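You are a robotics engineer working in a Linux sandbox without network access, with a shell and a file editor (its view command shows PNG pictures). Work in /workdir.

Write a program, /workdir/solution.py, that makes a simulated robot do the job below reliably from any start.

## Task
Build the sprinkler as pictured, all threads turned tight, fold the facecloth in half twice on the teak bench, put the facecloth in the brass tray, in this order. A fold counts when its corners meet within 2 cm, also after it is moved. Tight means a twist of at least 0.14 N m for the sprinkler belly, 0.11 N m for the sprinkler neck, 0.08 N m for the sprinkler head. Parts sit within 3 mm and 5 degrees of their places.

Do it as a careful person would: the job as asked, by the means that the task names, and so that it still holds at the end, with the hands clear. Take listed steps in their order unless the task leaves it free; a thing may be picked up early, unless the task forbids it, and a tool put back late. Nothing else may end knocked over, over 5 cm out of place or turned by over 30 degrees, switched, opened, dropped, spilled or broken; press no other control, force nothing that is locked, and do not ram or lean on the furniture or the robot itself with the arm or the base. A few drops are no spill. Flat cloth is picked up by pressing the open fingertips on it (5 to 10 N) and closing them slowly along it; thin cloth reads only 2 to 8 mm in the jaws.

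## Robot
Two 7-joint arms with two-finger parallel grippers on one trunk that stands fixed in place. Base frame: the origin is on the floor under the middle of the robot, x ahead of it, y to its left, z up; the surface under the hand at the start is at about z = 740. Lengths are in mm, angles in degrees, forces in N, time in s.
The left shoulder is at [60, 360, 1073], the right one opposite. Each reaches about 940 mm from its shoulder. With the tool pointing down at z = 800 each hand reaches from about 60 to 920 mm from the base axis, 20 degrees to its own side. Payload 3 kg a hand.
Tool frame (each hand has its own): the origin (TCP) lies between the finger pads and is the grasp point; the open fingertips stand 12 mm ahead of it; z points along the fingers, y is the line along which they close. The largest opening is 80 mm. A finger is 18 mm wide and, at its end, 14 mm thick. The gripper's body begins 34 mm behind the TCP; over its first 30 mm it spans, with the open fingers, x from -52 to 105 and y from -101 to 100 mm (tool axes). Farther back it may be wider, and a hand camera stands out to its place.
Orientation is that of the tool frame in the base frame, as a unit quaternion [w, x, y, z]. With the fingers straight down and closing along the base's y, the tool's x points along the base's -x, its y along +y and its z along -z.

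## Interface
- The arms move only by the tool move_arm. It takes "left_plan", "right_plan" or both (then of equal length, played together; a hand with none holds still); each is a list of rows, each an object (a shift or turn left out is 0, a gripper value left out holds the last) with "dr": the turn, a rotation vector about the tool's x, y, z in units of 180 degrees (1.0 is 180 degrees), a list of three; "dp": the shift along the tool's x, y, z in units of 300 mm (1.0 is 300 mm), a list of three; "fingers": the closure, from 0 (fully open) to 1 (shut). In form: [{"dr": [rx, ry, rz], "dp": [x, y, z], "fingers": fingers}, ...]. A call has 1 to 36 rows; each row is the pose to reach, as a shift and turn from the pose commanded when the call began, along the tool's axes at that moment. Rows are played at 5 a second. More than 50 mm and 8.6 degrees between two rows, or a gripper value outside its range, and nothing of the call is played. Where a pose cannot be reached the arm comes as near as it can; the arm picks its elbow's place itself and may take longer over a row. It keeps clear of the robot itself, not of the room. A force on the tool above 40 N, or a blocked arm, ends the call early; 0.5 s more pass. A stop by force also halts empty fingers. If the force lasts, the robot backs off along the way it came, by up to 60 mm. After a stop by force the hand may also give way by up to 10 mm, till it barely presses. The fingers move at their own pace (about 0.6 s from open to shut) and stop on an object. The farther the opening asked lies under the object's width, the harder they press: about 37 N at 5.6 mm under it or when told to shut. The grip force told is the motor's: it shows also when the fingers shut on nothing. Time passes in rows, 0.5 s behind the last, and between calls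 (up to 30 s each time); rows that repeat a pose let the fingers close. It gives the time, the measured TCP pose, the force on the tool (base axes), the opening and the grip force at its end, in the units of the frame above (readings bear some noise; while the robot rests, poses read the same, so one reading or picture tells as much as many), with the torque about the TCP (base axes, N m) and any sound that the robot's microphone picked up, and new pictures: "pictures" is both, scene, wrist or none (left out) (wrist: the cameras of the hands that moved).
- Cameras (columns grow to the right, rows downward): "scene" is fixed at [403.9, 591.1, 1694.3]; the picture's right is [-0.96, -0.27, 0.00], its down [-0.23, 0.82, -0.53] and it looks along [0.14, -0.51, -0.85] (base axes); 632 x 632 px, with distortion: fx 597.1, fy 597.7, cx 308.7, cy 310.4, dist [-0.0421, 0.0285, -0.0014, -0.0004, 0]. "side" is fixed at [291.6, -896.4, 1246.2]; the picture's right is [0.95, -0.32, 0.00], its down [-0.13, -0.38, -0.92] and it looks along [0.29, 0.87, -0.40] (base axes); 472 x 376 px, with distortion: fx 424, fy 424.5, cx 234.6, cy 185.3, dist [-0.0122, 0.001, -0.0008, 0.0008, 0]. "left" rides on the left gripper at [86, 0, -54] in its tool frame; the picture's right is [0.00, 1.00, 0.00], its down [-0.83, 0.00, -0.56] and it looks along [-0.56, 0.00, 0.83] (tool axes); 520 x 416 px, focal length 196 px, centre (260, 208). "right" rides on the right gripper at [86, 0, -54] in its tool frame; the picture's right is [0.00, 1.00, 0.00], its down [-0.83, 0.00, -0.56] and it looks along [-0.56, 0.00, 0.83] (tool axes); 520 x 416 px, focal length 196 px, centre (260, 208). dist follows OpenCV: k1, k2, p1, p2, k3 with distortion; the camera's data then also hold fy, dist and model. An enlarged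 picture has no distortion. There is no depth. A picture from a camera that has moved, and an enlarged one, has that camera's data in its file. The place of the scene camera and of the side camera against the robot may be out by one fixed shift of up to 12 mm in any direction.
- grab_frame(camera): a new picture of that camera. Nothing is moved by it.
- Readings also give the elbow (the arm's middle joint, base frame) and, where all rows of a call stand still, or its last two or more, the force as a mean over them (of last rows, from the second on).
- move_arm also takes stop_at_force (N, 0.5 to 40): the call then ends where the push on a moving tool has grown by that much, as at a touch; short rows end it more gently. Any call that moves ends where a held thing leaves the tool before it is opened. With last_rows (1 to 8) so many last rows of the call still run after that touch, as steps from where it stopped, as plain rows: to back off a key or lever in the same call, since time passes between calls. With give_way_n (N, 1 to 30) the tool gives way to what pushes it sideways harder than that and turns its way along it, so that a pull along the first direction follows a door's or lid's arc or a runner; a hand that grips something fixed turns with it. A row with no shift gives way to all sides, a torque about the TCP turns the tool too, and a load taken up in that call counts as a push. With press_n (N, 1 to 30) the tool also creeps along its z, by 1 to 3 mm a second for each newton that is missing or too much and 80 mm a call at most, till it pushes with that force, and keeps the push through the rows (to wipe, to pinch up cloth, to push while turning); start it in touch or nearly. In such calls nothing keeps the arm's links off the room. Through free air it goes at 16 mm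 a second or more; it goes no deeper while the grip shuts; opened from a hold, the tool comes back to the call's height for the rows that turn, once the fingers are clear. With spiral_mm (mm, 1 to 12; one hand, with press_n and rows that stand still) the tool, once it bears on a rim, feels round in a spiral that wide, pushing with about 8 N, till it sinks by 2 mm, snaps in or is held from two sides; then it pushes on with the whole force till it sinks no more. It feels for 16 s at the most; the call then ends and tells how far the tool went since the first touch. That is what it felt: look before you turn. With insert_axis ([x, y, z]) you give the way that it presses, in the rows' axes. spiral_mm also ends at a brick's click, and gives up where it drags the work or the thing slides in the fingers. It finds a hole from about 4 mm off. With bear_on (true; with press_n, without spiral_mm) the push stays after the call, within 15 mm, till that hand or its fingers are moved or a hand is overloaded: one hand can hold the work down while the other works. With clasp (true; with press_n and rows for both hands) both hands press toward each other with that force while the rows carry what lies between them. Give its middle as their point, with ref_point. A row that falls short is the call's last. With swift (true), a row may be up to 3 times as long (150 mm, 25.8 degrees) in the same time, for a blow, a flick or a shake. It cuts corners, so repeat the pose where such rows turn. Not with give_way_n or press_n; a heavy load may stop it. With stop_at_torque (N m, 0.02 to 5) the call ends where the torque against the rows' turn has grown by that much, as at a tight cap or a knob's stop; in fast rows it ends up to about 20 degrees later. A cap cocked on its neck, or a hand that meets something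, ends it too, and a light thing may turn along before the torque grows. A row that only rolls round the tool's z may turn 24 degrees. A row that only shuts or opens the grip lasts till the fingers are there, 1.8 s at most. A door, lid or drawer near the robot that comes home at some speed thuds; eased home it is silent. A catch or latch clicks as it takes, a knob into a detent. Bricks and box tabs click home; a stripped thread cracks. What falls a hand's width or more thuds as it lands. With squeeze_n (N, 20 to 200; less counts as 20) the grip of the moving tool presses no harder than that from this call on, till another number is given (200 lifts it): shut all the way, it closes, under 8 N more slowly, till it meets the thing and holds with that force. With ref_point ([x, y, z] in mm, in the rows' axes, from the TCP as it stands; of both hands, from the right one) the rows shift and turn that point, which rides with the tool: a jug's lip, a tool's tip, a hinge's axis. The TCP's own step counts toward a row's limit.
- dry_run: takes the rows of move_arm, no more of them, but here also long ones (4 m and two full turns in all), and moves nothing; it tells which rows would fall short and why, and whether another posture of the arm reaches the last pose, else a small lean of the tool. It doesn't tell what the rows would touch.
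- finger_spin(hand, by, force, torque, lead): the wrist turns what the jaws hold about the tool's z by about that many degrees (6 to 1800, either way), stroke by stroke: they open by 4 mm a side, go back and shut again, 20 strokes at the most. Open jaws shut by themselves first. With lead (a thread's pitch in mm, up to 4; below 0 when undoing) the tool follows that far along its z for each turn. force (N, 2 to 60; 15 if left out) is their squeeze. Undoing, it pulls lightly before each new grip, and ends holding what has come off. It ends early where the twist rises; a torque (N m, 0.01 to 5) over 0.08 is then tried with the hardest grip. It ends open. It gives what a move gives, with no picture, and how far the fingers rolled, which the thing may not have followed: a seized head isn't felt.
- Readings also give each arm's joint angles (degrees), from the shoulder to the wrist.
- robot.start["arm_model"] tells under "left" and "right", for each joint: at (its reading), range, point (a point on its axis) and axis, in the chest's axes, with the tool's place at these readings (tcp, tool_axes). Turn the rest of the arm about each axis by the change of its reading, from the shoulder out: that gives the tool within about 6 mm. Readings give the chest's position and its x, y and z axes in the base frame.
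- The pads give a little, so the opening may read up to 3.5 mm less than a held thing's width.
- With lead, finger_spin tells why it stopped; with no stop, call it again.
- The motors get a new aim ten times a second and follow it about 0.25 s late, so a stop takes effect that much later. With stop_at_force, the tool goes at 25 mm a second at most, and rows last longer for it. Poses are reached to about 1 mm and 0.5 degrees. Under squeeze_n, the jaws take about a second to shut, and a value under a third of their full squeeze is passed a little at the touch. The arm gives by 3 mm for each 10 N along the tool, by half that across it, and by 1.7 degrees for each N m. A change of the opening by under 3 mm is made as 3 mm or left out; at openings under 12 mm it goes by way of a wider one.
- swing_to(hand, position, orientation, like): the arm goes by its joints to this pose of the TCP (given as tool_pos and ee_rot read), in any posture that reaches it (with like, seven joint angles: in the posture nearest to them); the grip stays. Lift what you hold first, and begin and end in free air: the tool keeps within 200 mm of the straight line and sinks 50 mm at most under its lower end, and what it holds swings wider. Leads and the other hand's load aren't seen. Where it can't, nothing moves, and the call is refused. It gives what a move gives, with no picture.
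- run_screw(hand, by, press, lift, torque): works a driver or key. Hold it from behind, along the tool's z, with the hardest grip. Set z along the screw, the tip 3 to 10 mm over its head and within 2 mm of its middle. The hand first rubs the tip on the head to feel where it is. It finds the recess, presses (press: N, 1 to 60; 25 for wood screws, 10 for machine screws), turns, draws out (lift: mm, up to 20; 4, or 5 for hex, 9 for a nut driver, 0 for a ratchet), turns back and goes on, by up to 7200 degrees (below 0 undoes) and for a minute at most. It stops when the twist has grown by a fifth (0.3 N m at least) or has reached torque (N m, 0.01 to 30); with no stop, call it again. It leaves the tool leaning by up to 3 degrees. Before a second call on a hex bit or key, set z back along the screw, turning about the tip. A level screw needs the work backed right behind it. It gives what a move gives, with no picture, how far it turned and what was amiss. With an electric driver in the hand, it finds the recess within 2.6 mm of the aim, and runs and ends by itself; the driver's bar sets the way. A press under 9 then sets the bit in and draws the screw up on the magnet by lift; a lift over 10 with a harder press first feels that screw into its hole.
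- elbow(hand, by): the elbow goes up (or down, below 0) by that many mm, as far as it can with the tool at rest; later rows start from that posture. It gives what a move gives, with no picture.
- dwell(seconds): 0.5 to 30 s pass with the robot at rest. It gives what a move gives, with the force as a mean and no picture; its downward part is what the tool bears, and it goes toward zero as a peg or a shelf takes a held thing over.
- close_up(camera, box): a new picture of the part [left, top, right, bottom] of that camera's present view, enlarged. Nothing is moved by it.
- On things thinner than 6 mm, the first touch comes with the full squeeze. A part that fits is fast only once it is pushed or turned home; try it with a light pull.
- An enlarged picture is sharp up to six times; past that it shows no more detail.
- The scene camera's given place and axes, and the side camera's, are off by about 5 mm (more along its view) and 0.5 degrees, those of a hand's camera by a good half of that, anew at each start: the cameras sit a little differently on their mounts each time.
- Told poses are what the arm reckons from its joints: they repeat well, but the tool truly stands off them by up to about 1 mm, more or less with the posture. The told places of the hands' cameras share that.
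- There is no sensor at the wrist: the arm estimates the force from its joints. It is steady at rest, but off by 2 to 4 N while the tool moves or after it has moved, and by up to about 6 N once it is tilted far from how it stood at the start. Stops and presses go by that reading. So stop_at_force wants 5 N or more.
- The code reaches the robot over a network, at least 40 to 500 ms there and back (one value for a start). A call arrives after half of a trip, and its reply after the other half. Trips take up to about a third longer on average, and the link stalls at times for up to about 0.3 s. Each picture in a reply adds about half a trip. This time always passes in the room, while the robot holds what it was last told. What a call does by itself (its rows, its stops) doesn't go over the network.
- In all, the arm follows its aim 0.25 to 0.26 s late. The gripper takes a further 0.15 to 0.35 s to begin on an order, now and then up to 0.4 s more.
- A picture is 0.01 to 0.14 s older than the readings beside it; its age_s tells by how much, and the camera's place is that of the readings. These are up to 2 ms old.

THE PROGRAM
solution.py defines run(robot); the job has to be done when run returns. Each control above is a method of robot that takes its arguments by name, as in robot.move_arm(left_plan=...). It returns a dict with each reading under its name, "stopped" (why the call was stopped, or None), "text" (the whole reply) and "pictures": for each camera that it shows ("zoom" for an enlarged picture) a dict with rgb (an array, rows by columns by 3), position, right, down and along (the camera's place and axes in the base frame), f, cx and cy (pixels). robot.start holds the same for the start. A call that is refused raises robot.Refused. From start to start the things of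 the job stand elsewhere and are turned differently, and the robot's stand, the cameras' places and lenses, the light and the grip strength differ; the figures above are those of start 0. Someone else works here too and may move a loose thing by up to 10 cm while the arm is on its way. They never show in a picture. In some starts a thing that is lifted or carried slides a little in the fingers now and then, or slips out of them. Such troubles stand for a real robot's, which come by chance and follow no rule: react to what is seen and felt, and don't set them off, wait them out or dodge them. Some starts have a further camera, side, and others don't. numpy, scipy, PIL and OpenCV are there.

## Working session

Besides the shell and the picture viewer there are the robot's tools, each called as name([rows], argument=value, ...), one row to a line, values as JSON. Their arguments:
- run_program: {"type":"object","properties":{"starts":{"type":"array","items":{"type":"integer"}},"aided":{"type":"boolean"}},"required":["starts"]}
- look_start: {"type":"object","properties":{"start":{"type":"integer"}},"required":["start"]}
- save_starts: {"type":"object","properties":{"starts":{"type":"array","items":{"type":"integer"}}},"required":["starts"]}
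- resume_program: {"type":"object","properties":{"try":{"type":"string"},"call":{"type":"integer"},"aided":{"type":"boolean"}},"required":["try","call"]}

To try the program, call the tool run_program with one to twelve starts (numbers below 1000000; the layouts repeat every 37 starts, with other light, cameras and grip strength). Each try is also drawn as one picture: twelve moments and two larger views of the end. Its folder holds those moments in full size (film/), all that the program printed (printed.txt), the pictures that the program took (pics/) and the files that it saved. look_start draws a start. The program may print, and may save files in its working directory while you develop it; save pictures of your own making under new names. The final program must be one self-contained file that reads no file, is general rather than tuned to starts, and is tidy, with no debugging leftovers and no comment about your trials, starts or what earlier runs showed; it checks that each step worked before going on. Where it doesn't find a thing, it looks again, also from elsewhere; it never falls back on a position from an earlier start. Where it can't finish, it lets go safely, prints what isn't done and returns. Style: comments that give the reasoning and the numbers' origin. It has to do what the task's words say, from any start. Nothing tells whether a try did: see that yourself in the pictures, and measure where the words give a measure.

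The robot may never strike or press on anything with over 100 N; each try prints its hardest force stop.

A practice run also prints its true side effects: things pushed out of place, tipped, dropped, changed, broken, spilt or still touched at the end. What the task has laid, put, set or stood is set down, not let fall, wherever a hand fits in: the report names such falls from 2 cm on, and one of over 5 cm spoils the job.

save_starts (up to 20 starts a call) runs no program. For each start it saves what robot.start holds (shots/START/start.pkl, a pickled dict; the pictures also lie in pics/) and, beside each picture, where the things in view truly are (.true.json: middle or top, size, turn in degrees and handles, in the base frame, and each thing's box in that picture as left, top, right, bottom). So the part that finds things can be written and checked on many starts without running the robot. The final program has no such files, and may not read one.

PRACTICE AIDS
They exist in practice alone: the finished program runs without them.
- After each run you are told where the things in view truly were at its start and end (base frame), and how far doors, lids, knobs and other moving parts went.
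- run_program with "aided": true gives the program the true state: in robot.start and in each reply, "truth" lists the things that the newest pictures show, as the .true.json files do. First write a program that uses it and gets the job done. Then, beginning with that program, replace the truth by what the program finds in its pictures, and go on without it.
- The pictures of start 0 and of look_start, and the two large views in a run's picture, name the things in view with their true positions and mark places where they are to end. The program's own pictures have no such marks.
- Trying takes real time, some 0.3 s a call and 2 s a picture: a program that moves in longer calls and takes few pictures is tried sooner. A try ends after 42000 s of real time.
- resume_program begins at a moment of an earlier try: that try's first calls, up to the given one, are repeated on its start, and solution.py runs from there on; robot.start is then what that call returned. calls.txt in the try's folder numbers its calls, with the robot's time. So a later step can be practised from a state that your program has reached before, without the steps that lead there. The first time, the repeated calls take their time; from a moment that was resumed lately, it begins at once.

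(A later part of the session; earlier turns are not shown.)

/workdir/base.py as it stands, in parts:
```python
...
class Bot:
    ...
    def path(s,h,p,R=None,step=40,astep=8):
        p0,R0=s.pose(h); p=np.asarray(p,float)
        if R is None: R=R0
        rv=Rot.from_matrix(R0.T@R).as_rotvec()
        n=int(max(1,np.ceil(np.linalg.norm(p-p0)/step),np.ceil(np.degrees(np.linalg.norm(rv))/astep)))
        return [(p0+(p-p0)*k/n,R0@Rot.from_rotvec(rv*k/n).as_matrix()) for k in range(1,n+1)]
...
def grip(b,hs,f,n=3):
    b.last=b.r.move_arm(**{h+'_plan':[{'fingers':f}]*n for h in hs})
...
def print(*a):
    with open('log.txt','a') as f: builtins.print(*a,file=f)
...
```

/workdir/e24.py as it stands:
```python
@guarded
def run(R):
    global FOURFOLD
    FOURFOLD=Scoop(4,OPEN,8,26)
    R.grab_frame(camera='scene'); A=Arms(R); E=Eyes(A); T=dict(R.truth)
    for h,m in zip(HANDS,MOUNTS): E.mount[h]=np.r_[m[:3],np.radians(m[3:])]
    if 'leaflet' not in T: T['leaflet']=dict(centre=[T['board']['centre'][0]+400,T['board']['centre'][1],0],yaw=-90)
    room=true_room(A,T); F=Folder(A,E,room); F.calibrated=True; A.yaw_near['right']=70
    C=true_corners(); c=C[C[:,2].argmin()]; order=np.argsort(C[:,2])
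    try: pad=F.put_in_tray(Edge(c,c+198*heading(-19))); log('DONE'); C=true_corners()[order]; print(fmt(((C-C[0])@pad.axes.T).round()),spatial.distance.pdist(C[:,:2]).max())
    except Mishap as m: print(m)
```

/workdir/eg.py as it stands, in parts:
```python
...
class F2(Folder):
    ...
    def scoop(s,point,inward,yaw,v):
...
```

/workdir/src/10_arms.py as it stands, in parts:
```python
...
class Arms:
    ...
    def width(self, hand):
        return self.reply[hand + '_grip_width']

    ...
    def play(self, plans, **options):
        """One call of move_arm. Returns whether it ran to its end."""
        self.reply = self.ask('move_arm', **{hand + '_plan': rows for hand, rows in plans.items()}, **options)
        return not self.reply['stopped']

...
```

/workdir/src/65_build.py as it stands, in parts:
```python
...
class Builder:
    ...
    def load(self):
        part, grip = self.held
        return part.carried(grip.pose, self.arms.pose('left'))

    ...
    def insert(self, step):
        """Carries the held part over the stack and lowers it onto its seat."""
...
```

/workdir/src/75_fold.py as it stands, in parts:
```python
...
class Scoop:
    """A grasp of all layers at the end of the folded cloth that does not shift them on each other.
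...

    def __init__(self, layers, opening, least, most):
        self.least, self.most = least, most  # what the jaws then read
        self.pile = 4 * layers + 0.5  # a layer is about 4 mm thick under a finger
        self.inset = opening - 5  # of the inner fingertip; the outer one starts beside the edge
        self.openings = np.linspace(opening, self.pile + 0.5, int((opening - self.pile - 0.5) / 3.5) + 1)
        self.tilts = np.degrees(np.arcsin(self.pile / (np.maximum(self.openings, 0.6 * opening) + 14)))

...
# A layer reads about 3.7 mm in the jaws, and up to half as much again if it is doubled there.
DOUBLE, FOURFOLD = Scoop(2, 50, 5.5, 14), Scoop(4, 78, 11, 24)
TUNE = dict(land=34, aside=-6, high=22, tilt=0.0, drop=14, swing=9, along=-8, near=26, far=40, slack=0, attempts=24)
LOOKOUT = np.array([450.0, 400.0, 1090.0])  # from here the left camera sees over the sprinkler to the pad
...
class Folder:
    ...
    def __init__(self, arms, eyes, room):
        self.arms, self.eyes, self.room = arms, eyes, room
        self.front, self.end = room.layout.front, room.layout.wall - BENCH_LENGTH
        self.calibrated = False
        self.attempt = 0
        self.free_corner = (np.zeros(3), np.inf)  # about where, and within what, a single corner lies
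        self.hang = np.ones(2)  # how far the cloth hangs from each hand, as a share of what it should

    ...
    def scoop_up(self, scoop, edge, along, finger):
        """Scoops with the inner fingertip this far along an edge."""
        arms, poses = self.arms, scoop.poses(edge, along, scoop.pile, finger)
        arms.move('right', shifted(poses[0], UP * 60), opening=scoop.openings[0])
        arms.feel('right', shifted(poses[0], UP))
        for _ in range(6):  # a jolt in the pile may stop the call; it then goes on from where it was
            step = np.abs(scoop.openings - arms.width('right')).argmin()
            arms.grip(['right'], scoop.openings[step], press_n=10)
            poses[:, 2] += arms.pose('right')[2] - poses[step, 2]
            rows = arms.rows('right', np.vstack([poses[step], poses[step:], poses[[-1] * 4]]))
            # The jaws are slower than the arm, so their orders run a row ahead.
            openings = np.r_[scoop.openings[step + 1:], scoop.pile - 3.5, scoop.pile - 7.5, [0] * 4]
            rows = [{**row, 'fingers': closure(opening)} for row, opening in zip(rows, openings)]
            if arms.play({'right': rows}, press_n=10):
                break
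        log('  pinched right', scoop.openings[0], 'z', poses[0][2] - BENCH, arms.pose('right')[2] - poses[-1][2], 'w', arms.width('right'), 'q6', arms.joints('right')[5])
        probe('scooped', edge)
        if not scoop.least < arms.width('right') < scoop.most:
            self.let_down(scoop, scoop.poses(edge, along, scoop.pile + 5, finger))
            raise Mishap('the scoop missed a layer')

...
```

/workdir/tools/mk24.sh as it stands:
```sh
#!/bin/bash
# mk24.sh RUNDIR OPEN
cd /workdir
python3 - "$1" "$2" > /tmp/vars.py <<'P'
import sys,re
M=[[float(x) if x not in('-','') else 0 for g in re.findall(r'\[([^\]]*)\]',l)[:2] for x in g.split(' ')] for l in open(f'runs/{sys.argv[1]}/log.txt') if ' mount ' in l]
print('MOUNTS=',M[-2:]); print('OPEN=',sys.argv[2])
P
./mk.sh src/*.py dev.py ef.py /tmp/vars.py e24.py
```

```bash
cd /workdir; for s in 12 18 34; do echo == $s; grep -v '  !' runs/061_start$s/log.txt | cut -c1-190; done
```

```text
== 12
  26 #17 elbowup [r2:52N r3:58N r2:53N r2:68N r2:86N r2:50N r3:66N] [-0.5 1.8 -1] [54 31 -44 158 -39 -18 -14]
  51 #34 elbowup [r2:50N r2:47N r2:68N r2:62N r2:56N r2:44N r2:59N] [-0.8 0.8 -0.1] [52 30 -41 159 -33 -18 -20]
  78 #49 base [r5:40N r5:47N r2:61N r2:74N r2:47N] [-0.4 0.3 0.7] [-68 51 63 152 -112 47 19]
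  88 #54 press5 [] [-3.1 1.5 3.1] [-68 50 63 151 -112 46 20]
  98 #59 press2 [] [-3 3 2.2] [-67 49 62 151 -111 45 19]
 116 #70 pitch4 [r9:40N r2:40N r3:59N r2:44N] [-1.1 0.1 0] [-63 46 62 151 -107 46 19]
 137 #85 pitch-4 [r2:40N r2:54N r2:60N r2:40N r2:55N r3:86N] [-1.5 0.4 2.2] [-67 47 60 152 -114 39 22]
 156 #98 less5 [r5:46N r2:40N r3:72N r3:40N r3:60N] [0.3 1.7 -1.2] [-64 45 59 150 -103 39 14]
 170 #107 skip2 [r3:40N r2:40N r3:80N] [0.7 -2.2 3.4] [-62 42 58 151 -109 38 22]
 201 #128 slow2 [r7:40N r3:41N r3:99N r2:69N r3:51N r3:72N r2:41N r2:40N r3:66N] [0.1 1.5 0.5] [-60 40 57 151 -110 36 24]
 211 #133 reverse [] [4 -3 7.9] [-65 48 60 147 -61 44 -19]
 231 #146 squeeze [r6:46N r2:61N r2:69N r2:70N r3:68N] [-1.2 0.8 -0.4] [-55 37 53 150 -109 33 25]
 253 #161 base [r4:40N r2:40N r2:40N r2:55N r2:70N r3:84N] [-0.1 1 -0.8] [-54 35 52 150 -109 31 26]
 276 #176 base [r2:40N r2:54N r2:90N r2:62N r2:42N r5:44N] [-1.4 0.4 0] [-52 35 51 150 -109 30 27]
 286 #181 press5 [] [-2.8 -1.9 3.4] [-51 34 50 149 -109 30 27]
 297 #186 press2 [] [0.4 1.4 0.2] [-50 34 49 149 -108 29 27]
 311 #195 pitch4 [r11:42N r2:66N r3:40N] [1.3 0.9 0.4] [-47 31 48 150 -103 31 25]
 332 #208 pitch-4 [r6:53N r2:55N r2:45N r2:45N] [-6.7 -0.6 11.5] [-51 33 47 149 -114 25 32]
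 347 #217 less5 [r9:56N r2:40N r3:50N] [-0.7 -0.6 2.6] [-45 31 43 149 -99 23 19]
 363 #228 skip2 [r2:43N r2:58N r2:40N r2:69N] [-1.4 0.2 -0.4] [-43 30 43 149 -109 25 30]
 394 #249 slow2 [r7:40N r3:62N r3:69N r3:40N r3:91N r2:54N r3:40N r3:40N r3:55N] [3.9 -1.5 3.8] [-41 29 40 149 -108 23 30]
 404 #254 reverse [] [5.9 -3.1 8.2] [-53 35 52 149 -46 32 -29]
 414 #259 squeeze [r14:43N] [-0.4 -0.1 1.2] [-31 25 32 149 -109 19 34]
 434 #272 base [r6:40N r2:51N r2:43N r2:40N r3:40N] [0.6 0 0.5] [-30 25 30 149 -108 18 33]
== 18
  24 #19 elbowup [r2:53N r2:70N r3:52N r3:73N r2:54N r2:67N r2:59N r2:55N] [-2.7 -0.1 6.1] [60 31 -44 154 -52 -13 4]
  44 #36 elbowup [r4:52N r3:68N r2:62N r2:54N r2:58N r3:65N r2:51N] [-0.1 0.6 -0.3] [60 30 -42 156 -40 -13 -6]
  69 #53 base [r2:40N r3:58N r3:98N r2:50N r2:92N r2:40N] [-0.6 1.2 0.8] [-57 48 62 149 -107 46 25]
  78 #58 press5 [] [-5.7 -0.1 6.2] [-56 48 62 149 -108 46 26]
  87 #63 press2 [] [-2.3 -0.8 3] [-55 46 61 149 -108 44 27]
  99 #72 pitch4 [r6:46N r6:76N r2:66N] [-0.3 0.7 -0.7] [-51 43 60 148 -102 46 25]
 115 #85 pitch-4 [r7:53N r2:68N r3:40N r2:43N r3:40N] [-1.3 0 1.3] [-54 44 58 149 -111 38 30]
 131 #98 less5 [r6:40N r2:71N r2:50N r2:47N r2:51N] [-2 -0.5 -1.2] [-51 42 56 147 -98 37 20]
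 144 #109 skip2 [r2:53N r2:88N r2:90N r2:40N] [0 -1.5 1.7] [-48 39 55 148 -105 36 28]
 167 #128 slow2 [r4:46N r3:68N r4:52N r3:56N r3:72N r3:40N r2:40N r7:61N] [0.8 -1 -0.8] [-46 37 54 148 -105 35 30]
 175 #133 reverse [] [7.7 -3.6 8.3] [-55 47 59 146 -58 40 -14]
 191 #146 squeeze [r6:56N r2:40N r2:65N r2:41N r2:69N] [0.1 0.2 -1.2] [-41 34 49 148 -104 31 31]
 210 #163 base [r2:40N r2:40N r3:76N r2:75N r2:75N r2:68N r2:46N] [-0.6 -1 0.5] [-39 33 48 148 -103 30 31]
 230 #180 base [r2:64N r2:52N r2:61N r2:61N r2:64N r2:65N r2:51N] [-0.5 0.1 0.6] [-38 32 46 147 -103 29 31]
 239 #185 press5 [] [-1.2 0.7 0] [-37 32 45 147 -104 28 33]
 247 #190 press2 [] [-1.9 0.7 3.1] [-36 31 44 147 -103 28 32]
 264 #203 pitch4 [r6:50N r2:66N r3:47N r2:64N r3:40N] [0.1 -0.8 -0.7] [-32 29 43 148 -97 30 29]
 278 #214 pitch-4 [r2:54N r6:46N r2:40N r6:74N] [-0.5 0.1 -0.1] [-35 31 42 147 -110 24 38]
 295 #227 less5 [r7:46N r2:67N r2:82N r2:40N r2:45N] [0.2 -1.4 0.6] [-31 30 38 146 -92 22 22]
 308 #238 skip2 [r2:48N r2:46N r3:71N r2:44N] [-2 -1 -0.5] [-27 28 36 147 -102 23 34]
 325 #251 slow2 [r7:50N r12:48N r3:40N r3:62N r3:48N] [0.7 -2 1] [-24 27 34 147 -101 22 34]
 336 #258 reverse [r11:46N] [6.1 -6.2 8.9] [-41 34 48 148 -39 29 -26]
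 344 #263 squeeze [r14:49N] [-1.2 0.4 0.4] [-13 24 24 146 -102 17 37]
 358 #274 base [r8:43N r3:50N r2:43N r3:50N] [-0.3 0.7 0.8] [-11 24 21 147 -100 16 36]
== 34
  21 #15 elbowup [r5:52N r2:83N r3:62N r3:59N r2:63N r2:58N] [-1.4 -0.1 -0.7] [59 30 -44 154 -52 -14 3]
  36 #28 elbowup [r5:40N r2:80N r2:66N r3:91N r3:58N] [-2.9 -0.3 5.1] [59 29 -42 156 -40 -14 -7]
  63 #47 base [r3:51N r2:40N r2:69N r2:60N r3:40N r2:74N r2:67N] [-0.4 0.1 1.6] [-58 49 62 150 -108 47 25]
  72 #52 press5 [] [-3.8 0.2 2.6] [-57 48 62 149 -109 46 26]
  81 #57 press2 [] [-1 0.6 2.5] [-57 47 61 149 -108 45 26]
  92 #64 pitch4 [r7:44N] [-6.3 -0.9 6.8] [-52 44 60 148 -103 46 24]
 107 #75 pitch-4 [r9:42N r2:40N r3:40N r2:47N] [-1.6 -0.4 -0.1] [-57 45 59 149 -112 38 28]
 123 #88 less5 [r5:40N r3:48N r2:54N r3:65N r3:46N] [-0.6 0 0.3] [-53 43 57 148 -99 38 20]
 134 #97 skip2 [r3:45N r3:70N r2:95N] [5 -2.5 4] [-51 40 56 149 -104 37 27]
 161 #120 slow2 [r3:42N r2:60N r3:40N r3:41N r3:55N r3:62N r3:43N r3:40N r2:40N r3:54N] [-0.9 0.7 0.7] [-48 38 54 149 -105 36 29]
 170 #125 reverse [] [4 -4.5 9.1] [-56 48 59 146 -60 41 -14]
 190 #140 squeeze [r2:40N r2:41N r2:62N r2:57N r3:69N r2:48N] [-1.6 -1.7 -0.2] [-44 35 51 149 -104 32 30]
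 210 #157 base [r2:54N r2:54N r2:62N r2:95N r2:40N r2:49N] [-6.7 -2.2 7.5] [-42 34 49 148 -104 31 30]
 226 #170 base [r5:50N r3:57N r2:82N r2:63N r2:48N] [-0.4 -0.4 0.6] [-41 33 48 148 -104 30 31]
 236 #177 press5 [r11:40N r3:40N] [-1.4 1.3 0.2] [-40 32 47 148 -103 29 31]
 245 #182 press2 [] [-3.1 0.4 4.3] [-39 32 46 148 -104 28 31]
 259 #193 pitch4 [r7:44N r3:48N r2:67N r2:52N] [-1.1 0.7 0.9] [-36 30 45 148 -98 31 28]
 274 #204 pitch-4 [r8:45N r2:40N r2:58N r3:52N] [0.2 0.9 -2] [-39 32 44 148 -111 24 37]
 286 #213 less5 [r10:43N r2:48N r2:58N] [-1.3 1.4 0.8] [-34 30 40 148 -93 23 21]
 295 #220 skip2 [r6:50N r2:56N] [-1.4 0 1.9] [-32 29 40 148 -101 24 31]
 314 #235 slow2 [r11:40N r3:50N r3:65N r3:47N r3:55N r3:40N] [-2.1 1.2 1.2] [-29 28 38 148 -103 23 34]
 325 #242 reverse [r7:45N] [3.3 -5.9 9.2] [-45 36 50 148 -43 31 -25]
 346 #259 squeeze [r4:40N r2:73N r2:40N r2:40N r3:40N r2:40N r2:72N] [-0.3 0.9 1.7] [-20 25 28 147 -103 19 36]
 363 #272 base [r6:45N r2:88N r2:40N r3:54N] [-6.5 0.6 8.3] [-17 25 26 147 -103 18 36]
```

```bash
cd /workdir; python3 - <<'P'
import pickle,re,numpy as np
st,mv=pickle.load(open('runs/060_start48/moves.pkl','rb'))
for n,name,kw,r in mv:
    if 156<=n<=170:
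        print(n,name,len(kw.get('left_plan',[])),kw.get('left_plan',[0])[-1],{k:v for k,v in kw.items() if 'plan' not in k},r['time_s'],r['left_tool_pos'],r['left_contact_force'],r['left_ft_torque'][2],r['left_grip_width'],r['left_finger_force'], (r['stopped'] or '')[:150])
P
cat src/65_build.py
```

```text
156 move_arm 1 {'dr': [0, 0, 0.03888888888888889]} {'press_n': 15} 272.7 [418.2, 247.4, 849.5] [-2.8, -1.4, 14.2] 0.25 19.2 31.7 
157 move_arm 1 {'dr': [0, 0, 0.03888888888888889]} {'press_n': 15} 273.4 [418.2, 247.3, 849.0] [-1.8, -1.0, 13.0] 0.28 19.5 31.7 
158 move_arm 1 {'dr': [0, 0, 0.03888888888888889]} {'press_n': 15} 274.2 [418.4, 247.2, 848.2] [-3.1, -0.5, 15.2] 0.24 19.7 32.0 
159 move_arm 1 {'dr': [0, 0, 0.03888888888888889]} {'press_n': 15} 275.0 [418.1, 246.9, 847.7] [0.6, -1.6, 10.7] 0.13 19.7 31.8 
160 move_arm 1 {'dr': [0, 0, 0.03888888888888889]} {'press_n': 15} 275.8 [418.1, 246.9, 846.6] [-0.2, -2.0, 7.8] 0.08 19.4 31.1 
161 move_arm 1 {'dr': [0, 0, 0.03888888888888889]} {'press_n': 15} 276.6 [419.0, 247.5, 846.4] [-10.8, 1.7, 32.0] 0.48 19.2 32.0 
162 move_arm 1 {'dr': [0, 0, 0.03888888888888889]} {'press_n': 15} 277.4 [414.6, 248.1, 846.7] [-1.0, -0.9, 1.0] 0.0 19.2 31.9 
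163 move_arm 1 {'dr': [0, 0, 0.03888888888888889]} {'press_n': 15} 278.8 [419.4, 248.6, 846.6] [-1.6, 0.4, 2.3] 0.12 19.2 31.7 stopped in row 1 (left hand): the force on the tool passed its limit at 48 N (the readings are from after the stop); the commanded pose is now the mea
164 move_arm 1 {'dr': [0, 0, 0.03888888888888889]} {'press_n': 15} 280.4 [420.1, 249.9, 847.3] [-2.6, -0.6, 0.1] 0.14 19.2 31.8 stopped in row 1 (left hand): the force on the tool passed its limit at 48 N (the readings are from after the stop); the commanded pose is now the mea
165 move_arm 1 {'dr': [0, 0, 0.03888888888888889]} {'press_n': 15} 281.1 [421.4, 250.6, 846.8] [-10.9, 4.7, 27.4] 0.21 19.2 32.2 
166 move_arm 1 {'dr': [0, 0, 0.03888888888888889]} {'press_n': 15} 281.9 [418.9, 249.8, 846.9] [-0.6, -1.5, 0.0] 0.02 19.2 31.8 
167 move_arm 1 {'dr': [0, 0, 0.03888888888888889]} {'press_n': 15} 282.7 [421.9, 250.5, 846.6] [-6.9, 4.4, 25.9] 0.13 19.2 32.0 
168 move_arm 1 {'dr': [0, 0, 0.03888888888888889]} {'press_n': 15} 283.5 [420.8, 249.6, 846.6] [2.3, -1.9, 3.3] 0.2 19.2 32.0 
169 move_arm 1 {'dr': [0, 0, 0.03888888888888889]} {'press_n': 15} 284.3 [422.5, 248.9, 846.4] [-4.6, -1.3, 26.3] 0.39 19.2 32.1 
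170 move_arm 1 {'dr': [0, 0, 0.03888888888888889]} {'press_n': 15} 285.3 [419.8, 249.5, 846.6] [2.7, -4.0, 2.1] 0.15 19.2 32.0 


# ---------------------------------------------------------------- building the sprinkler
STROKE = WOUND_UP - UNWOUND - 5
# The foot is loose on the board. A light push keeps it still while a thread runs in. It then
# slips round at about 0.013 N m for each newton, so the push sets the twist and also limits it.
LIGHT_PUSH, FIRM_PUSHES = 7, (15, 18, 21, 24)
# A part finds its seat from about 1.2 mm off, so these aims leave no gap between them.
NUDGES = [np.zeros(3)] + [heading(angle) * reach for reach, count in ((1.4, 6), (2.8, 12))
                          for angle in np.arange(count) * 360 / count]
STAND_ASIDE = pose_at((450, -450, OVER_ALL))  # where the right hand waits
CROWDED = 125  # nearer to the foot than this, the hand's body may not fit in beside the stack


class Builder:
    """Builds the sprinkler on its foot with the left hand."""

    def __init__(self, arms, eyes):
        self.arms, self.eyes = arms, eyes
        self.scout = Scout(arms, eyes)
        self.built = 0  # steps that are done
        self.started = False  # whether the next step's part has got onto its seat
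        self.held = None  # the part in the hand as it lay when it was taken, and the grip

    @property
    def room(self):
        return self.scout.room

    def build(self):
        """Returns whether the sprinkler is complete."""
        mishaps = []  # how many steps were done at each
        while mishaps.count(self.built) < 8:
            try:
                self.free_the_hand()
                self.arms.rise('right', OVER_ALL)
                self.arms.move('right', STAND_ASIDE)
                self.scout.survey(self.built, self.started, len(mishaps))
                while self.built < len(STEPS):
                    self.add(STEPS[self.built])
                self.arms.rise('left', OVER_ALL)
                return True
            except Mishap as mishap:
                print(f'Sprinkler: {mishap}.')
                mishaps.append(self.built)
        return False

    def add(self, step):
        if self.started:
            part = self.on_its_seat(step)
            self.take(part, top_grip(part, step, arm_heading('left', part.centre) + WOUND_UP))
        else:
            if self.built < 3:
                self.clear_round_the_foot()
            self.take(*self.ready(step))
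            self.insert(step)
        if step.thread:
            self.screw(step)
        else:
            self.arms.roll('left', 20, press_n=LIGHT_PUSH)  # a little turn lets it slip home
        self.let_go()
        part = self.on_its_seat(step)
        if abs(part.at(0)[2] - BOARD_TOP - step.seat) > 2.5 or part.tilt > 4:
            raise Mishap(f'the {step.shape.name} is not home')
        self.built, self.started = self.built + 1, False

    def on_its_seat(self, step):
        part = self.scout.inspect(self.built)
        if part is None:
            self.started = False
            raise Mishap(f'the {step.shape.name} is not on its seat')
        return part

    def ready(self, step):
        """Gets a part to stand upright where it can be taken from above. Returns it and that grip."""
        name = step.shape.name
        for _ in range(7):
            part = self.scout.study(step.shape)
            grip = plan_top_grip(self.arms, self.room, part, step) if part.tilt < 6 else None
            if grip:
                return part, grip
            if not self.shift(part, step):  # clear the nearest neighbour away
                gaps = {other.shape: norm(other.surface() - part.centre).min() for other in self.room.others(name)}
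                near = sorted((shape for shape in gaps if shape.name != 'foot' and gaps[shape] < CROWDED), key=gaps.get)
                check(any(self.shift(self.scout.study(shape)) for shape in near), f'there was no way to take the {name}')
        raise Mishap(f'the {name} would not stand up')

    def shift(self, part, step=None):
        """Sets a part down in the open; for a step, nearer upright. Returns whether there was a way."""
        plan = (step and part.tilt >= 6 and plan_move(self.arms, self.room, part, tippings(part, step))
                or plan_move(self.arms, self.room, part, carryings(part)))
        log('  move', plan)
        if plan:
            self.take(part, plan[0])
            self.set_down(plan[1])
        return bool(plan)

    def clear_round_the_foot(self):
        """Moves the last parts off, where the hand could not get at them beside the tall neck."""
        for step in STEPS[3:]:
            part = self.room.parts.get(step.shape.name)
            if part and norm((part.centre - self.room.parts['foot'].centre)[:2]) < CROWDED:
                self.shift(self.scout.study(step.shape), step)

    def take(self, part, grip):
        """Grips a part, if it is still where it was seen."""
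        arms, name, pose = self.arms, part.shape.name, grip.pose
        lookout, hover = hover_over(part, pose)
        travel(arms, self.room, 'left', lookout, WIDE_OPEN)
        view = self.eyes.closer('left', part.envelope(8))
        again = align([view], part, (1, 1, 0.5, 1), windows=(1.5, 1, 0.7))
        log('  check', name, again.centre - part.centre, edge_support([view], again))
        if edge_support([view], again) < 0.3 or norm(again.centre - part.centre) > 2.5:
            raise Mishap(f'the {name} has moved')
        arms.grip(['left'], grip.opening)
        if arms.feel('left', hover, pose) and norm((arms.pose('left') - pose)[:3]) > 2.5:
            raise Mishap(f'the hand touched something on its way to the {name}')
        arms.grip(['left'], 0)
        self.held = (part, grip._replace(pose=arms.pose('left')))
        log('  took', name, arms.width('left'), grip.width, (arms.pose('left') - pose))
        self.check_hold()

    def check_hold(self):
        part, grip = self.held
        # A part gripped askew, or at a flange, may go over onto a narrower piece.
        if not grip.width / 2 < self.arms.width('left') < grip.width + 5:
            raise Mishap(f'the {part.shape.name} is not properly in the hand')

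    def load(self):
        part, grip = self.held
        return part.carried(grip.pose, self.arms.pose('left'))

    def set_down(self, place):
        arms = self.arms
        travel(arms, self.room, 'left', shifted(place, UP * 20), load=self.load())
        self.check_hold()
        arms.feel('left', shifted(place, -UP * 3), stride=2)
        log('  set down', arms.pose('left') - place, arms.width('left'))
        arms.move('left', shifted(arms.pose('left'), UP * 1.0))
        part = self.load()
        self.room.parts[part.shape.name] = part
        self.let_go()

    def let_go(self):
        """Takes the push off, opens the jaws just enough, and draws them back off the part."""
        arms = self.arms
        arms.ease('left')
        if self.held:
            arms.open_slowly(['left'], max(self.held[1].opening, arms.width('left') + JAW_PLAY[-1]), 4)
        self.held = None
        pose = arms.pose('left')
        arms.move('left', backed(pose, 15), backed(pose, 55), stride=15)

    def free_the_hand(self):
        """After a mishap: sets down what is still held, and backs off."""
        arms = self.arms
        if self.held and not self.started:  # if it has fallen, it is looked for here first
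            self.room.parts[self.held[0].shape.name] = self.load()
        if self.held and not self.started and arms.width('left') > 4:
            grip = Grip(arms.pose('left'), arms.width('left'), arms.width('left') + JAW_PLAY[0])
            self.held = (self.load(), grip)
            place = plan_set_down(self.room, stance(arms, 'left'), *self.held, grip.pose[4])
            if place is None:  # from high up, with the arm unwound, the next go may find some
                arms.rise('left', OVER_ALL)
                straighten(arms, self.room, 'left', 0)
                raise Mishap('there was no room to set the part down')
            self.set_down(place)
        elif self.held or arms.pose('left')[2] < 1000:
            self.let_go()

    def foot_of_load(self, step):
        """Where the bottom of the upright part in the hand is, counted from the TCP."""
        pose = self.arms.pose('left')
        fingers = axes_of(pose)[:, 2]
        meant = Part(step.shape, pose[:3] + fingers * (step.top_grip[0] - step.shape.height / 2), -fingers)
        views = [self.eyes.closer('left', meant.envelope(14))]
        # It may have slid toward the tips.
        fits = [align(views, Part(step.shape, meant.centre + fingers * slid, -fingers),
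                      (0.7, 0.7, 3, 2), windows=(4, 3, 2, 1.5, 1, 0.7)) for slid in (0, 5, 10, 15)]
        part = max(fits, key=lambda fit: edge_support(views, fit))
        log('  in hand', part.at(0) - meant.at(0), part.tilt, edge_support(views, part))
        if (edge_support(views, part) < SURE or part.tilt > 4
                or norm((part.centre - meant.centre)[:2]) > 3):
            raise Mishap(f'the {step.shape.name} has slipped askew in the hand')
        return part.at(0) - pose[:3]

    def insert(self, step):
        """Carries the held part over the stack and lowers it onto its seat."""
        arms, room, name = self.arms, self.room, step.shape.name
        stack = room.parts['foot']
        over = stack.at(stack.shape.height + step.top_grip[0] + 22)
        yaw = arm_heading('left', over) + WOUND_UP
        travel(arms, room, 'left', pose_at(over, yaw - 180), load=self.load())
        views = [self.eyes.closer('left', stack.envelope(10))]
        arms.move('left', pose_at(over, yaw))
        views.append(self.eyes.closer('left', stack.envelope(10)))
        self.check_hold()
        stack = self.scout.locate_stack(views, [self.built])
        offset = self.foot_of_load(step)
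        seat = stack.at(step.seat + step.run)
        for nudge in NUDGES:
            aim = pose_at(seat + nudge - offset, yaw)
            clear = stack.at(stack.shape.height + 5)[2] - offset[2]
            arms.settle('left', at_height(aim, clear))
            arms.feel('left', shifted(aim, -UP * 4), stride=2)
            log('  inserted', name, nudge[:2], arms.pose('left') - aim, arms.reply['left_contact_force'])
            if arms.pose('left')[2] < aim[2] + 2.5:
                break
            arms.move('left', at_height(arms.pose('left'), clear + 10))
            self.check_hold()
            again = self.foot_of_load(step)
            if abs(again[2] - offset[2]) > 2.5:  # it has slid since
                offset = again
        else:
            raise Mishap(f'the {name} did not go in')
        arms.ease('left')
        self.started = True
        del room.parts[name]
        room.parts['foot'] = stack_at(stack.centre, self.built + 1)

    def twist(self, **options):
        """Turns on in short steps and returns the mean torque, whose error changes with each move."""
        readings = []
        for _ in range(6):
            self.arms.roll('left', 7, **options)
            readings.append(self.arms.reply['left_ft_torque'][2])
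        log('    twist', options, np.mean(readings), readings, self.arms.pose('left')[2], self.arms.width('left'))
        return np.mean(readings)

    def wind_back(self, pose, width):
        """Opens the jaws round the part and turns them back for the next stroke."""
        arms = self.arms
        arms.ease('left')
        arms.grip(['left'], width + 16)
        # The pads may have slid down to a wider piece, which they would rub on their way round.
        arms.move('left', np.r_[pose[:3] + UP * 2, arms.pose('left')[3], 0, 0])
        arms.roll('left', arms.pose('left')[3] - pose[3])
        arms.move('left', pose)

    def screw(self, step):
        """Turns the held part in, stroke by stroke, till it bears the twist that the task asks for."""
        arms, thread, width = self.arms, step.thread, step.top_grip[1]
        home = at_height(arms.pose('left'), BOARD_TOP + step.seat + step.top_grip[0])
        strokes = int(np.ceil(thread.turns * 360 / STROKE))
        for left in range(strokes)[::-1]:
            arms.roll('left', STROKE, press_n=LIGHT_PUSH)
            log('    stroke', arms.pose('left') - home, arms.width('left'), arms.reply['left_ft_torque'][2])
            self.wind_back(shifted(home, UP * step.run * left / strokes), width)
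            if left:
                arms.grip(['left'], 0)
                self.check_hold()
        # What the torque reads with nothing in the jaws, over the same stretch of the turn.
        idle = np.mean([self.twist(), self.twist()])
        for push in FIRM_PUSHES:
            self.wind_back(home, width)
            arms.grip(['left'], 0)
            self.check_hold()
            for _ in range(3):
                if self.twist(press_n=push) - idle > thread.twist:
                    return
                if arms.pose('left')[2] < home[2] - 5:  # the pads have slid down the part
                    break
        raise Mishap(f'the {step.shape.name} did not come tight')
```

```bash
cd /workdir && cat tools/ed.py | head -30; python3 - <<'P'
import sys; sys.path.insert(0,'tools')
s=open('src/75_fold.py').read()
def rep(a,b):
    global s
    assert s.count(a)==1,a
    s=s.replace(a,b)
rep("""    def __init__(self, layers, opening, least, most):
        self.least, self.most = least, most  # what the jaws then read
""","""    def __init__(self, layers, opening, push, least, most):
        self.push = push
        self.least, self.most = least, most  # what the jaws then read
""")
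rep("""DOUBLE, FOURFOLD = Scoop(2, 50, 5.5, 14), Scoop(4, 78, 11, 24)
TUNE = dict(land=34, aside=-6, high=22, tilt=0.0, drop=14, swing=9, along=-8, near=26, far=40, slack=0, attempts=24)""",
"""# A fingertip that is pushed away from the robot judders on the bench unless it bears lightly.
DOUBLE, FOURFOLD = Scoop(2, 50, 10, 5.5, 14), Scoop(4, 78, 4.5, 11, 24)
TUNE = dict(land=32, aside=-6, high=22, tilt=0.0, drop=14, swing=9, along=-8, near=26, far=40, slack=8, attempts=24)""")
rep("""        for _ in range(6):  # a jolt in the pile may stop the call; it then goes on from where it was
            step = np.abs(scoop.openings - arms.width('right')).argmin()
            arms.grip(['right'], scoop.openings[step], press_n=10)
""","""        for push in np.geomspace(scoop.push, 2, 3):  # if a judder stops the call, it goes on more lightly
            step = np.abs(scoop.openings - arms.width('right')).argmin()
            arms.grip(['right'], scoop.openings[step], press_n=push)
""")
rep("if arms.play({'right': rows}, press_n=10):","if arms.play({'right': rows}, press_n=push):")
open('src/75_fold.py','w').write(s)
P
tools/mk24.sh 056_start31 78; sed -i 's/FOURFOLD=Scoop(4,OPEN,8,26)/FOURFOLD=Scoop(4,OPEN,4.5,8,26)/' e24.py;  tools/mk24.sh 056_start31 78
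```

```text
def edit(f,*pairs):
    s=open(f).read()
    for a,b in pairs:
        assert s.count(a)==1,(f,s.count(a),a); s=s.replace(a,b)
    open(f,'w').write(s)
def block(f,start,end,new):
    s=open(f).read(); i=s.index(start); j=s.index(end,i) if end else len(s); open(f,'w').write(s[:i]+new+s[j:])
```

resume_program(try="056_start31", call=509, aided=true)

```text
start 31: the program ran to its end; ended at 966 s after 30 calls; force stops 0; side effects: none; picture: runs/062_start31/film.png
truly, at the start (base frame, mm): sprinkler foot middle [493.0, 297.0, 769.0], turned 72.0 degrees; sieve thimble middle [463.0, 401.0, 762.0], turned -18.0 degrees; petal collar middle [380.0, 209.0, 755.0], turned 128.0 degrees; sprinkler belly middle [614.0, 334.0, 776.0], turned -25.0 degrees; sprinkler neck middle [527.0, 372.0, 804.0], turned -89.0 degrees; sprinkler head middle [388.0, 386.0, 763.0], turned -163.0 degrees; facecloth middle [652.0, -316.0, 760.0], its own corners [[578.0, -232.0, 768.0], [665.0, -201.0, 743.0], [690.0, -255.0, 746.0], [556.0, -398.0, 750.0]], 29% lying open; teak bench top [733.0, 178.0, 740.0], turned -90.0 degrees; towel tray top [550.0, 25.0, 744.0], turned -74.0 degrees; sprinkler board middle [523.0, 304.0, 745.0], turned -89.0 degrees; brass tray middle [550.0, 25.0, 749.0], turned -74.0 degrees; sprinkler leaflet middle [848.0, 244.0, 873.0], turned -93.0 degrees
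truly, at the end (base frame, mm): sprinkler foot middle [493.0, 292.0, 769.0], turned -84.0 degrees; sieve thimble middle [493.0, 292.0, 850.0], turned 85.0 degrees; petal collar middle [493.0, 292.0, 910.0], turned -41.0 degrees; sprinkler belly middle [493.0, 292.0, 816.0], turned 170.0 degrees; sprinkler neck middle [493.0, 292.0, 896.0], turned -14.0 degrees; sprinkler head middle [493.0, 292.0, 955.0], turned -87.0 degrees; facecloth middle [550.0, 22.0, 759.0], its own corners [[438.0, 45.0, 755.0], [443.0, 48.0, 770.0], [443.0, 41.0, 747.0], [442.0, 48.0, 751.0]], 26% lying open; teak bench top [733.0, 178.0, 740.0], turned -90.0 degrees; towel tray top [550.0, 25.0, 744.0], turned -74.0 degrees; brass tray middle [550.0, 25.0, 749.0], turned -74.0 degrees; sprinkler board middle [523.0, 304.0, 745.0], turned -89.0 degrees
[[0 0 0] [1 -7 4] [-4 -5 8] [2 -7 23]] 7.0710678118654755
```

```bash
cd /workdir && cat tools/f5.py; python3 tools/f5.py 060; for s in 18 24 25; do grep -E "T (laid|arch|scooped|lifted)|DONE" runs/060_start$s/log.txt | cut -c1-150; done
```

```text
# f5.py RUN...: per cycle, layers relative to the bottom one after fold 1, fold 2 and the carry
import sys,glob,re,numpy as np
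from scipy.spatial.distance import pdist
def arr(s): return np.array([float(x) if x not in('-','') else 0 for x in re.sub(r'[\[\]]','',s).split(' ')])
f=lambda v:'(%3.0f,%3.0f)'%tuple(v[:2])
ALL=[]
for run in sys.argv[1:]:
  for d in sorted(glob.glob(f'/workdir/runs/{run}_start*')):
    order=None; cur=None; var=''
    for l in open(d+'/log.txt'):
        m=re.match(r'\s*(\d+) #(\d+)\s+(.*)',l)
        if not m: continue
        n,t=m[2],m[3]
        if t.startswith('VARIANT'): var=t.split()[1]
        if t.startswith('T tail'):
            C=arr(re.search(r'\[\[.*\]\]',t)[0]).reshape(4,3); low=np.argsort(C[:,2])[:2]; a,b=low[np.argsort(C[low,0])]; order=[a,a^1,b^1,b]; cur=dict(tag=f'{d.split("start")[1]}#{n}',g=var+('A' if a in(0,3) else 'B'),P=[],w=[],O=[],end='')
        elif t.startswith('piece') and cur: cur['O'].append(arr(re.search(r'\[\[.*?\]\]',t)[0]).reshape(4,2))
        elif t.startswith('pinched right') and ' q6 ' in t and cur: cur['w'].append(t.split()[t.split().index('w')+1])
        elif t.startswith('T piece') and cur:
            if not cur['P']: ALL.append(cur)
            cur['P'].append(arr(re.search(r'\[\[.*\]\]',t)[0]).reshape(4,3)[order])
        elif cur and t.startswith(('DONE','PRINT')): cur['end']=t.replace('PRINT Facecloth: ','')[:18]; cur=None
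if __name__=='__main__':
  for c in sorted(ALL,key=lambda c:c['g']):
    P=c['P']; s=f"{c['g']} {c['tag']:7s} {f(P[0][1]-P[0][0])}{f(P[0][2]-P[0][3])}"
    for k in (2,3):
        if len(P)>k or (k==2 and len(P)==2): Q=P[min(k,len(P)-1)]; s+=' |'+''.join(f(q-Q[0]) for q in Q[1:])+' %2.0f'%pdist(Q[:,:2]).max()
    print(s,*c['w'],c['end'])
0A 12#1171 ( -4,  0)(-11, -1) |( -5, -4)(-13, -3)( -3, -3) 13 |( -7,  4)( -6,  4)(  4,  4) 11 8.3 15.2 DONE
0A 25#674  ( -5, -1)(-17,-13) |( -6, -4)( -9,-13)(  5,  2) 21 |(-12, 11)(-10,  3)(  2, 11) 16 6.9 14.9 DONE
0A 31#549  ( -2, -2)(-10, -2) |( -1, -3)(-10, -4)(  1, -7) 11 |(  5,-11)(  0, -7)(  7,-17) 18 11.9 14 DONE
0A 34#722  ( -2,  1)(-12, -3) |( -5, -4)(-12, -9)( -1, -7) 15 |( -7,  2)( -7, -6)(  1, -8) 13 8.7 14.1 DONE
0A 39#861  ( -3, -4)(-13, -4) |( -5, -5)(-16, -6)( -3, -4) 17 |(-11,  5)(-13,  3)(  3, -1) 16 6.8 13.3 DONE
0A 4#561   ( -5,  5)(-13,-10) |( -7,  1)(-16, -2)( -3, -0) 16 |( -9,  9)( -4, -5)(  4, -2) 17 7.2 14 DONE
0A 9#899   ( -4, -4)(-22,-12) its upper layer la
0B 12#899  ( -3, -2)(-13, -2) |( -4, -3)(-11, -3)( -1,  1) 11 9 35 the scoop missed a
0B 24#645  (  1,  3)(-12,  1) |( -1,  0)(-13,  1)(  0, -5) 14 |( -9, 10)(-10, 11)(  4,  2) 17 7.2 15.2 DONE
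0B 42#549  (  0, -5)(-11,  0) |( -1, -6)(-10, -3)(  1, -2) 11 |( -2, 12)(  1, 10)(  7,  9) 12 8.2 15.2 DONE
8A 18#630  (  1,  7)(-14, -4) |(  1,  0)(-14, -6)( -4, -4) 16 7.8 36.7 the scoop missed a
8A 24#871  ( -1,  7)(-14, -1) |( -1,  2)(-10, -2)( -2, -5) 10 |( -2,  9)( -3,  3)(  4, -6) 16 8.4 15.6 DONE
8A 31#764  ( -3, -5)(-14, -8) |( -3, -7)(-21, -8)( -6, -5) 22 |(-10,  2)(-16,  1)(  2, -1) 18 6.4 15.5 DONE
8A 34#565  (  1,  7)(-13,  6) |( -1, -2)(-17, -1)( -6,-10) 17 |( -4, 10)(-12,  5)(  1, -3) 15 8.4 13.8 DONE
8A 42#763  (  1,  7)(-12,  0) |( -1,  0)(-20,  2)( -7, -2) 20 |(  5,  3)( -4,  5)(  9, -3) 15 7.9 15.2 DONE
8A 48#653  ( 11,  3)(-18, 17) |(  7,  3)( -3,  8)(  3, -4) 13 7.9 a part of it had t
8B 18#782  (  0, -3)(-15, -4) |( -3, -1)( -9, -6)(  4, -8) 13 |( -7,  6)(-10, -1)( -4, -6) 12 8 18 DONE
8B 25#892  (  1, -6)(-13, -5) |(  0, -6)(-15, -9)( -7, -2) 17 |( 11,  0)(  1,  2)(  7,  6) 11 7.3 14.5 DONE
8B 39#650  (  0, -5)(-12,  1) |( -2, -6)(-16, -4)( -3, -6) 16 |(  3,  0)( -4, -2)(  1,  1)  7 7.2 14.1 DONE
8B 48#907  (  2, -2)(-11,  3) |(  0, -3)(-14, -4)( -3, -7) 15 |( 10, 11)( -1,  8)(  7,  6) 15 7.5 14.8 DONE
8B 60#880  ( -3, -1)(-15,-13) |( -5, -3)(-15, -4)( -7,  5) 16 |(-12,  5)(-13,  1)( -8, 13) 15 8.3 16.9 DONE
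8B 9#692   (  1, -7)(-12, -2) |( -1, -6)(-14, -4)( -4, -2) 15 |( -1, -2)( -9,  2)(  1,  4) 10 8.2 13.5 DONE
1099 #632    T laid [[398 3 3] [379 39 16] [0 25 14] [0 3 3]] max 398 open 0.51 top 31
1125 #644    T scooped [[364 4 7] [363 2 34] [4 8 9] [3 1 3]] max 362 open 0.5 top 34
1130 #646    T arch [[196 5 137] [192 3 164] [4 8 9] [3 1 3]] max 193 open 0.31 top 164
1177 #674    T scooped [[20 0 46] [33 1 5] [37 8 12] [40 9 3]] max 22 open 0.26 top 46
1446 #784    T laid [[-1 25 15] [-1 4 3] [399 4 5] [380 37 17]] max 400 open 0.51 top 30
1474 #796    T scooped [[1 1 12] [2 3 3] [365 9 15] [364 5 30]] max 364 open 0.49 top 30
1478 #798    T arch [[1 1 12] [2 3 3] [194 9 142] [193 2 153]] max 193 open 0.32 top 153
1520 #824    T scooped [[55 9 15] [55 11 4] [59 -5 55] [52 3 16]] max 17 open 0.24 top 55
1523 #827    T lifted [[117 11 139] [119 12 128] [120 -3 177] [115 4 139]] max 16 open 0.14 top 177
1545 #839 DONE
1167 #647    T laid [[-3 26 35] [-3 1 3] [393 3 8] [385 38 16]] max 397 open 0.52 top 35
1200 #659    T scooped [[0 3 25] [-1 0 3] [357 5 6] [358 6 35]] max 359 open 0.5 top 35
1204 #661    T arch [[0 3 25] [-1 0 3] [192 5 135] [188 8 164]] max 193 open 0.32 top 164
1242 #679    T scooped [[57 8 24] [59 8 12] [56 -3 55] [57 8 19]] max 12 open 0.23 top 59
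1246 #682    T lifted [[115 9 142] [118 10 130] [115 -2 173] [116 10 137]] max 13 open 0.14 top 173
1266 #694 DONE
1714 #873    T laid [[395 2 3] [380 37 16] [-4 25 18] [-2 3 3]] max 399 open 0.52 top 31
1741 #885    T scooped [[359 3 8] [351 6 33] [-1 7 10] [0 1 3]] max 360 open 0.49 top 33
1745 #887    T arch [[196 4 138] [186 6 163] [-1 7 10] [0 1 3]] max 196 open 0.32 top 164
1781 #907    T scooped [[52 -7 54] [55 6 15] [57 9 20] [58 10 12]] max 18 open 0.23 top 56
1784 #910    T lifted [[113 -4 176] [116 9 136] [116 13 141] [118 13 133]] max 18 open 0.14 top 176
1806 #922 DONE
1092 #676    T laid [[398 2 3] [385 36 20] [-7 25 16] [0 2 3]] max 405 open 0.51 top 33
1125 #688    T scooped [[362 4 6] [373 -11 28] [-3 -1 8] [2 2 3]] max 376 open 0.5 top 32
1130 #690    T arch [[195 4 136] [197 -14 159] [-3 -1 8] [2 2 3]] max 200 open 0.32 top 161
1176 #716    T scooped [[52 2 56] [46 -1 24] [56 7 18] [58 14 11]] max 19 open 0.23 top 56
1179 #719    T lifted [[112 6 175] [106 2 144] [116 10 137] [118 15 131]] max 18 open 0.13 top 175
1202 #731 DONE
1606 #894    T laid [[382 38 20] [397 3 12] [-1 3 3] [-2 23 16]] max 399 open 0.51 top 33
1637 #907    T scooped [[359 -6 30] [362 4 7] [4 -0 3] [4 -7 7]] max 358 open 0.49 top 38
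1642 #909    T arch [[188 -5 159] [195 5 137] [4 -0 3] [4 -7 7]] max 191 open 0.31 top 166
1683 #927    T scooped [[53 -4 13] [36 1 47] [59 3 9] [57 -1 17]] max 23 open 0.23 top 53
1686 #930    T lifted [[113 -2 132] [95 3 167] [118 6 129] [116 2 137]] max 23 open 0.14 top 173
1708 #942 DONE
```

```bash
cd /workdir && cat e20.py; grep -h -i -A3 "DONE" runs/050_start*/log.txt | grep -v '  !' | cut -c1-170 | head -50; ls runs/062_start31/pics; cat tools/p.py
```

```text
run=guarded(run)
def after(F,pad):
    A=F.arms; p=pose_at(pad.at(13,13,60),pad.yaw+90)
    A.move('right',p,opening=0); A.feel('right',at_height(p,BENCH+30),stride=2); A.grip(['right'],0,press_n=6); log('  pat z',A.pose('right')[2]-BENCH)
    A.ease('right'); A.move('right',shifted(A.pose('right'),UP*40),stride=10); F.inspect(pad,4,4)
 632 #327 PRINT Not done: the sprinkler (it lacks: thimble, neck, collar, head), folding the facecloth, putting it in the tray.
--
1710 #797 DONE
1717 #800   pat z 29.5
1722 #804   piece [[-4 3] [190 -3] [-6 132] [190 141]] 0.99 L [194 196] W [129 144]
1722 #804    T piece [[4 -5 7] [-8 3 7] [-4 -0 16] [-0 12 25]] max 17 open 0.26 top 39
1725 #807 PRINT Done.
--
1297 #705 DONE
1303 #708   pat z 29
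1307 #712   piece [[-0 -0] [196 -0] [-8 135] [194 141]] 0.99 L [196 202] W [135 141]
1307 #712    T piece [[2 8 28] [-2 -6 15] [-9 8 7] [10 -2 7]] max 21 open 0.27 top 46
1310 #715 PRINT Done.
--
1222 #717 PRINT Not done: the sprinkler (it lacks: neck, collar, head), folding the facecloth, putting it in the tray.
--
1759 #861 DONE
1766 #864   pat z 29.3
1771 #868   piece [[-2 1] [191 -2] [-6 139] [192 142]] 0.99 L [193 198] W [138 144]
1771 #868    T piece [[4 2 7] [-10 8 9] [-4 -2 18] [-1 9 26]] max 15 open 0.27 top 41
1774 #871 PRINT Done.
--
1475 #664 DONE
1484 #667   pat z 28.9
1488 #671   piece [[-3 1] [192 -2] [-7 132] [193 137]] 1 L [195 200] W [131 139]
1488 #671    T piece [[-9 10 17] [2 3 25] [-2 17 7] [-10 18 11]] max 19 open 0.26 top 42
1493 #674 PRINT Done.
--
2581 #1318 DONE
2587 #1321   pat z 29.8
2591 #1325   piece [[-1 7] [185 -0] [-8 144] [184 148]] 0.99 L [186 192] W [137 148]
2591 #1325    T piece [[-11 13 13] [-8 7 7] [4 7 27] [-2 2 18]] max 17 open 0.27 top 46
2595 #1328 PRINT Done.
--
2180 #1083 PRINT Not done: the sprinkler (it lacks: collar, head), folding the facecloth, putting it in the tray.
--
1314 #691 DONE
1320 #694   pat z 20.4
1324 #698   piece [[-0 1] [198 -1] [4 137] [202 141]] 1 L [198 198] W [136 142]
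1324 #698    T piece [[38 18 55] [-8 49 22] [-5 37 7] [20 12 15]] max 56 open 0.27 top 55
1327 #701 PRINT Done.
--
1479 #736 DONE
1486 #739   pat z 29.6
1490 #743   piece [[-1 2] [193 -1] [-6 138] [190 143]] 1 L [194 196] W [136 144]
1490 #743    T piece [[3 5 30] [-3 5 16] [-7 10 10] [6 -0 11]] max 16 open 0.26 top 41
1494 #746 PRINT Done.
--
1229 #678 DONE
1235 #681   pat z 29.5
558_zoom.json
558_zoom.png
559_scene.json
559_scene.png
560_scene.json
560_scene.png
562_right.json
562_right.png
567_zoom.json
567_zoom.png
572_right.json
572_right.png
574_zoom.json
574_zoom.png
575_right.json
575_right.png
584_zoom.json
584_zoom.png
585_zoom.json
585_zoom.png
588_right.json
588_right.png
589_scene.json
589_scene.png
# p.py cols w h run:call[~k0~k1][,call...] ...  newest picture at or before that call (k0..k1 = neighbours) -> v/a.png
import pickle,glob,os,cv2,numpy as np,sys
cols,W,H=map(int,sys.argv[1:4]); ims=[]
for a in sys.argv[4:]:
    run,rest=a.split(':'); d=glob.glob(f'/workdir/runs/{run}')[0]; sh=pickle.load(open(d+'/shots.pkl','rb'))
    fs=sorted([f for f in glob.glob(d+'/pics/*.png') if not os.path.basename(f).startswith('000_')],key=lambda f:int(os.path.basename(f).split('_')[0]))[-len(sh):]
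    for t in rest.split(','):
        call,*k=map(int,t.split('~')); i0=([j for j,s in enumerate(sh) if s[0]<=call] or [0])[-1]
        for i in range(i0+(k[0] if k else 0),i0+(k[1] if k else 0)+1):
            c=np.zeros((H,W,3),np.uint8)
            if 0<=i<len(fs):
                im=cv2.imread(fs[i]); s=min(W/im.shape[1],H/im.shape[0]); r=cv2.resize(im,None,fx=s,fy=s,interpolation=cv2.INTER_AREA if s<1 else cv2.INTER_CUBIC)[:H,:W]; c[:r.shape[0],:r.shape[1]]=r
                cv2.putText(c,f'{os.path.basename(d).replace("start","")} #{sh[i][0]}',(3,12),0,0.42,(0,255,255),1)
            ims.append(c)
while len(ims)%cols: ims.append(ims[0]*0)
cv2.imwrite('/workdir/v/a.png',np.vstack([np.hstack(ims[i:i+cols]) for i in range(0,len(ims),cols)]))
```

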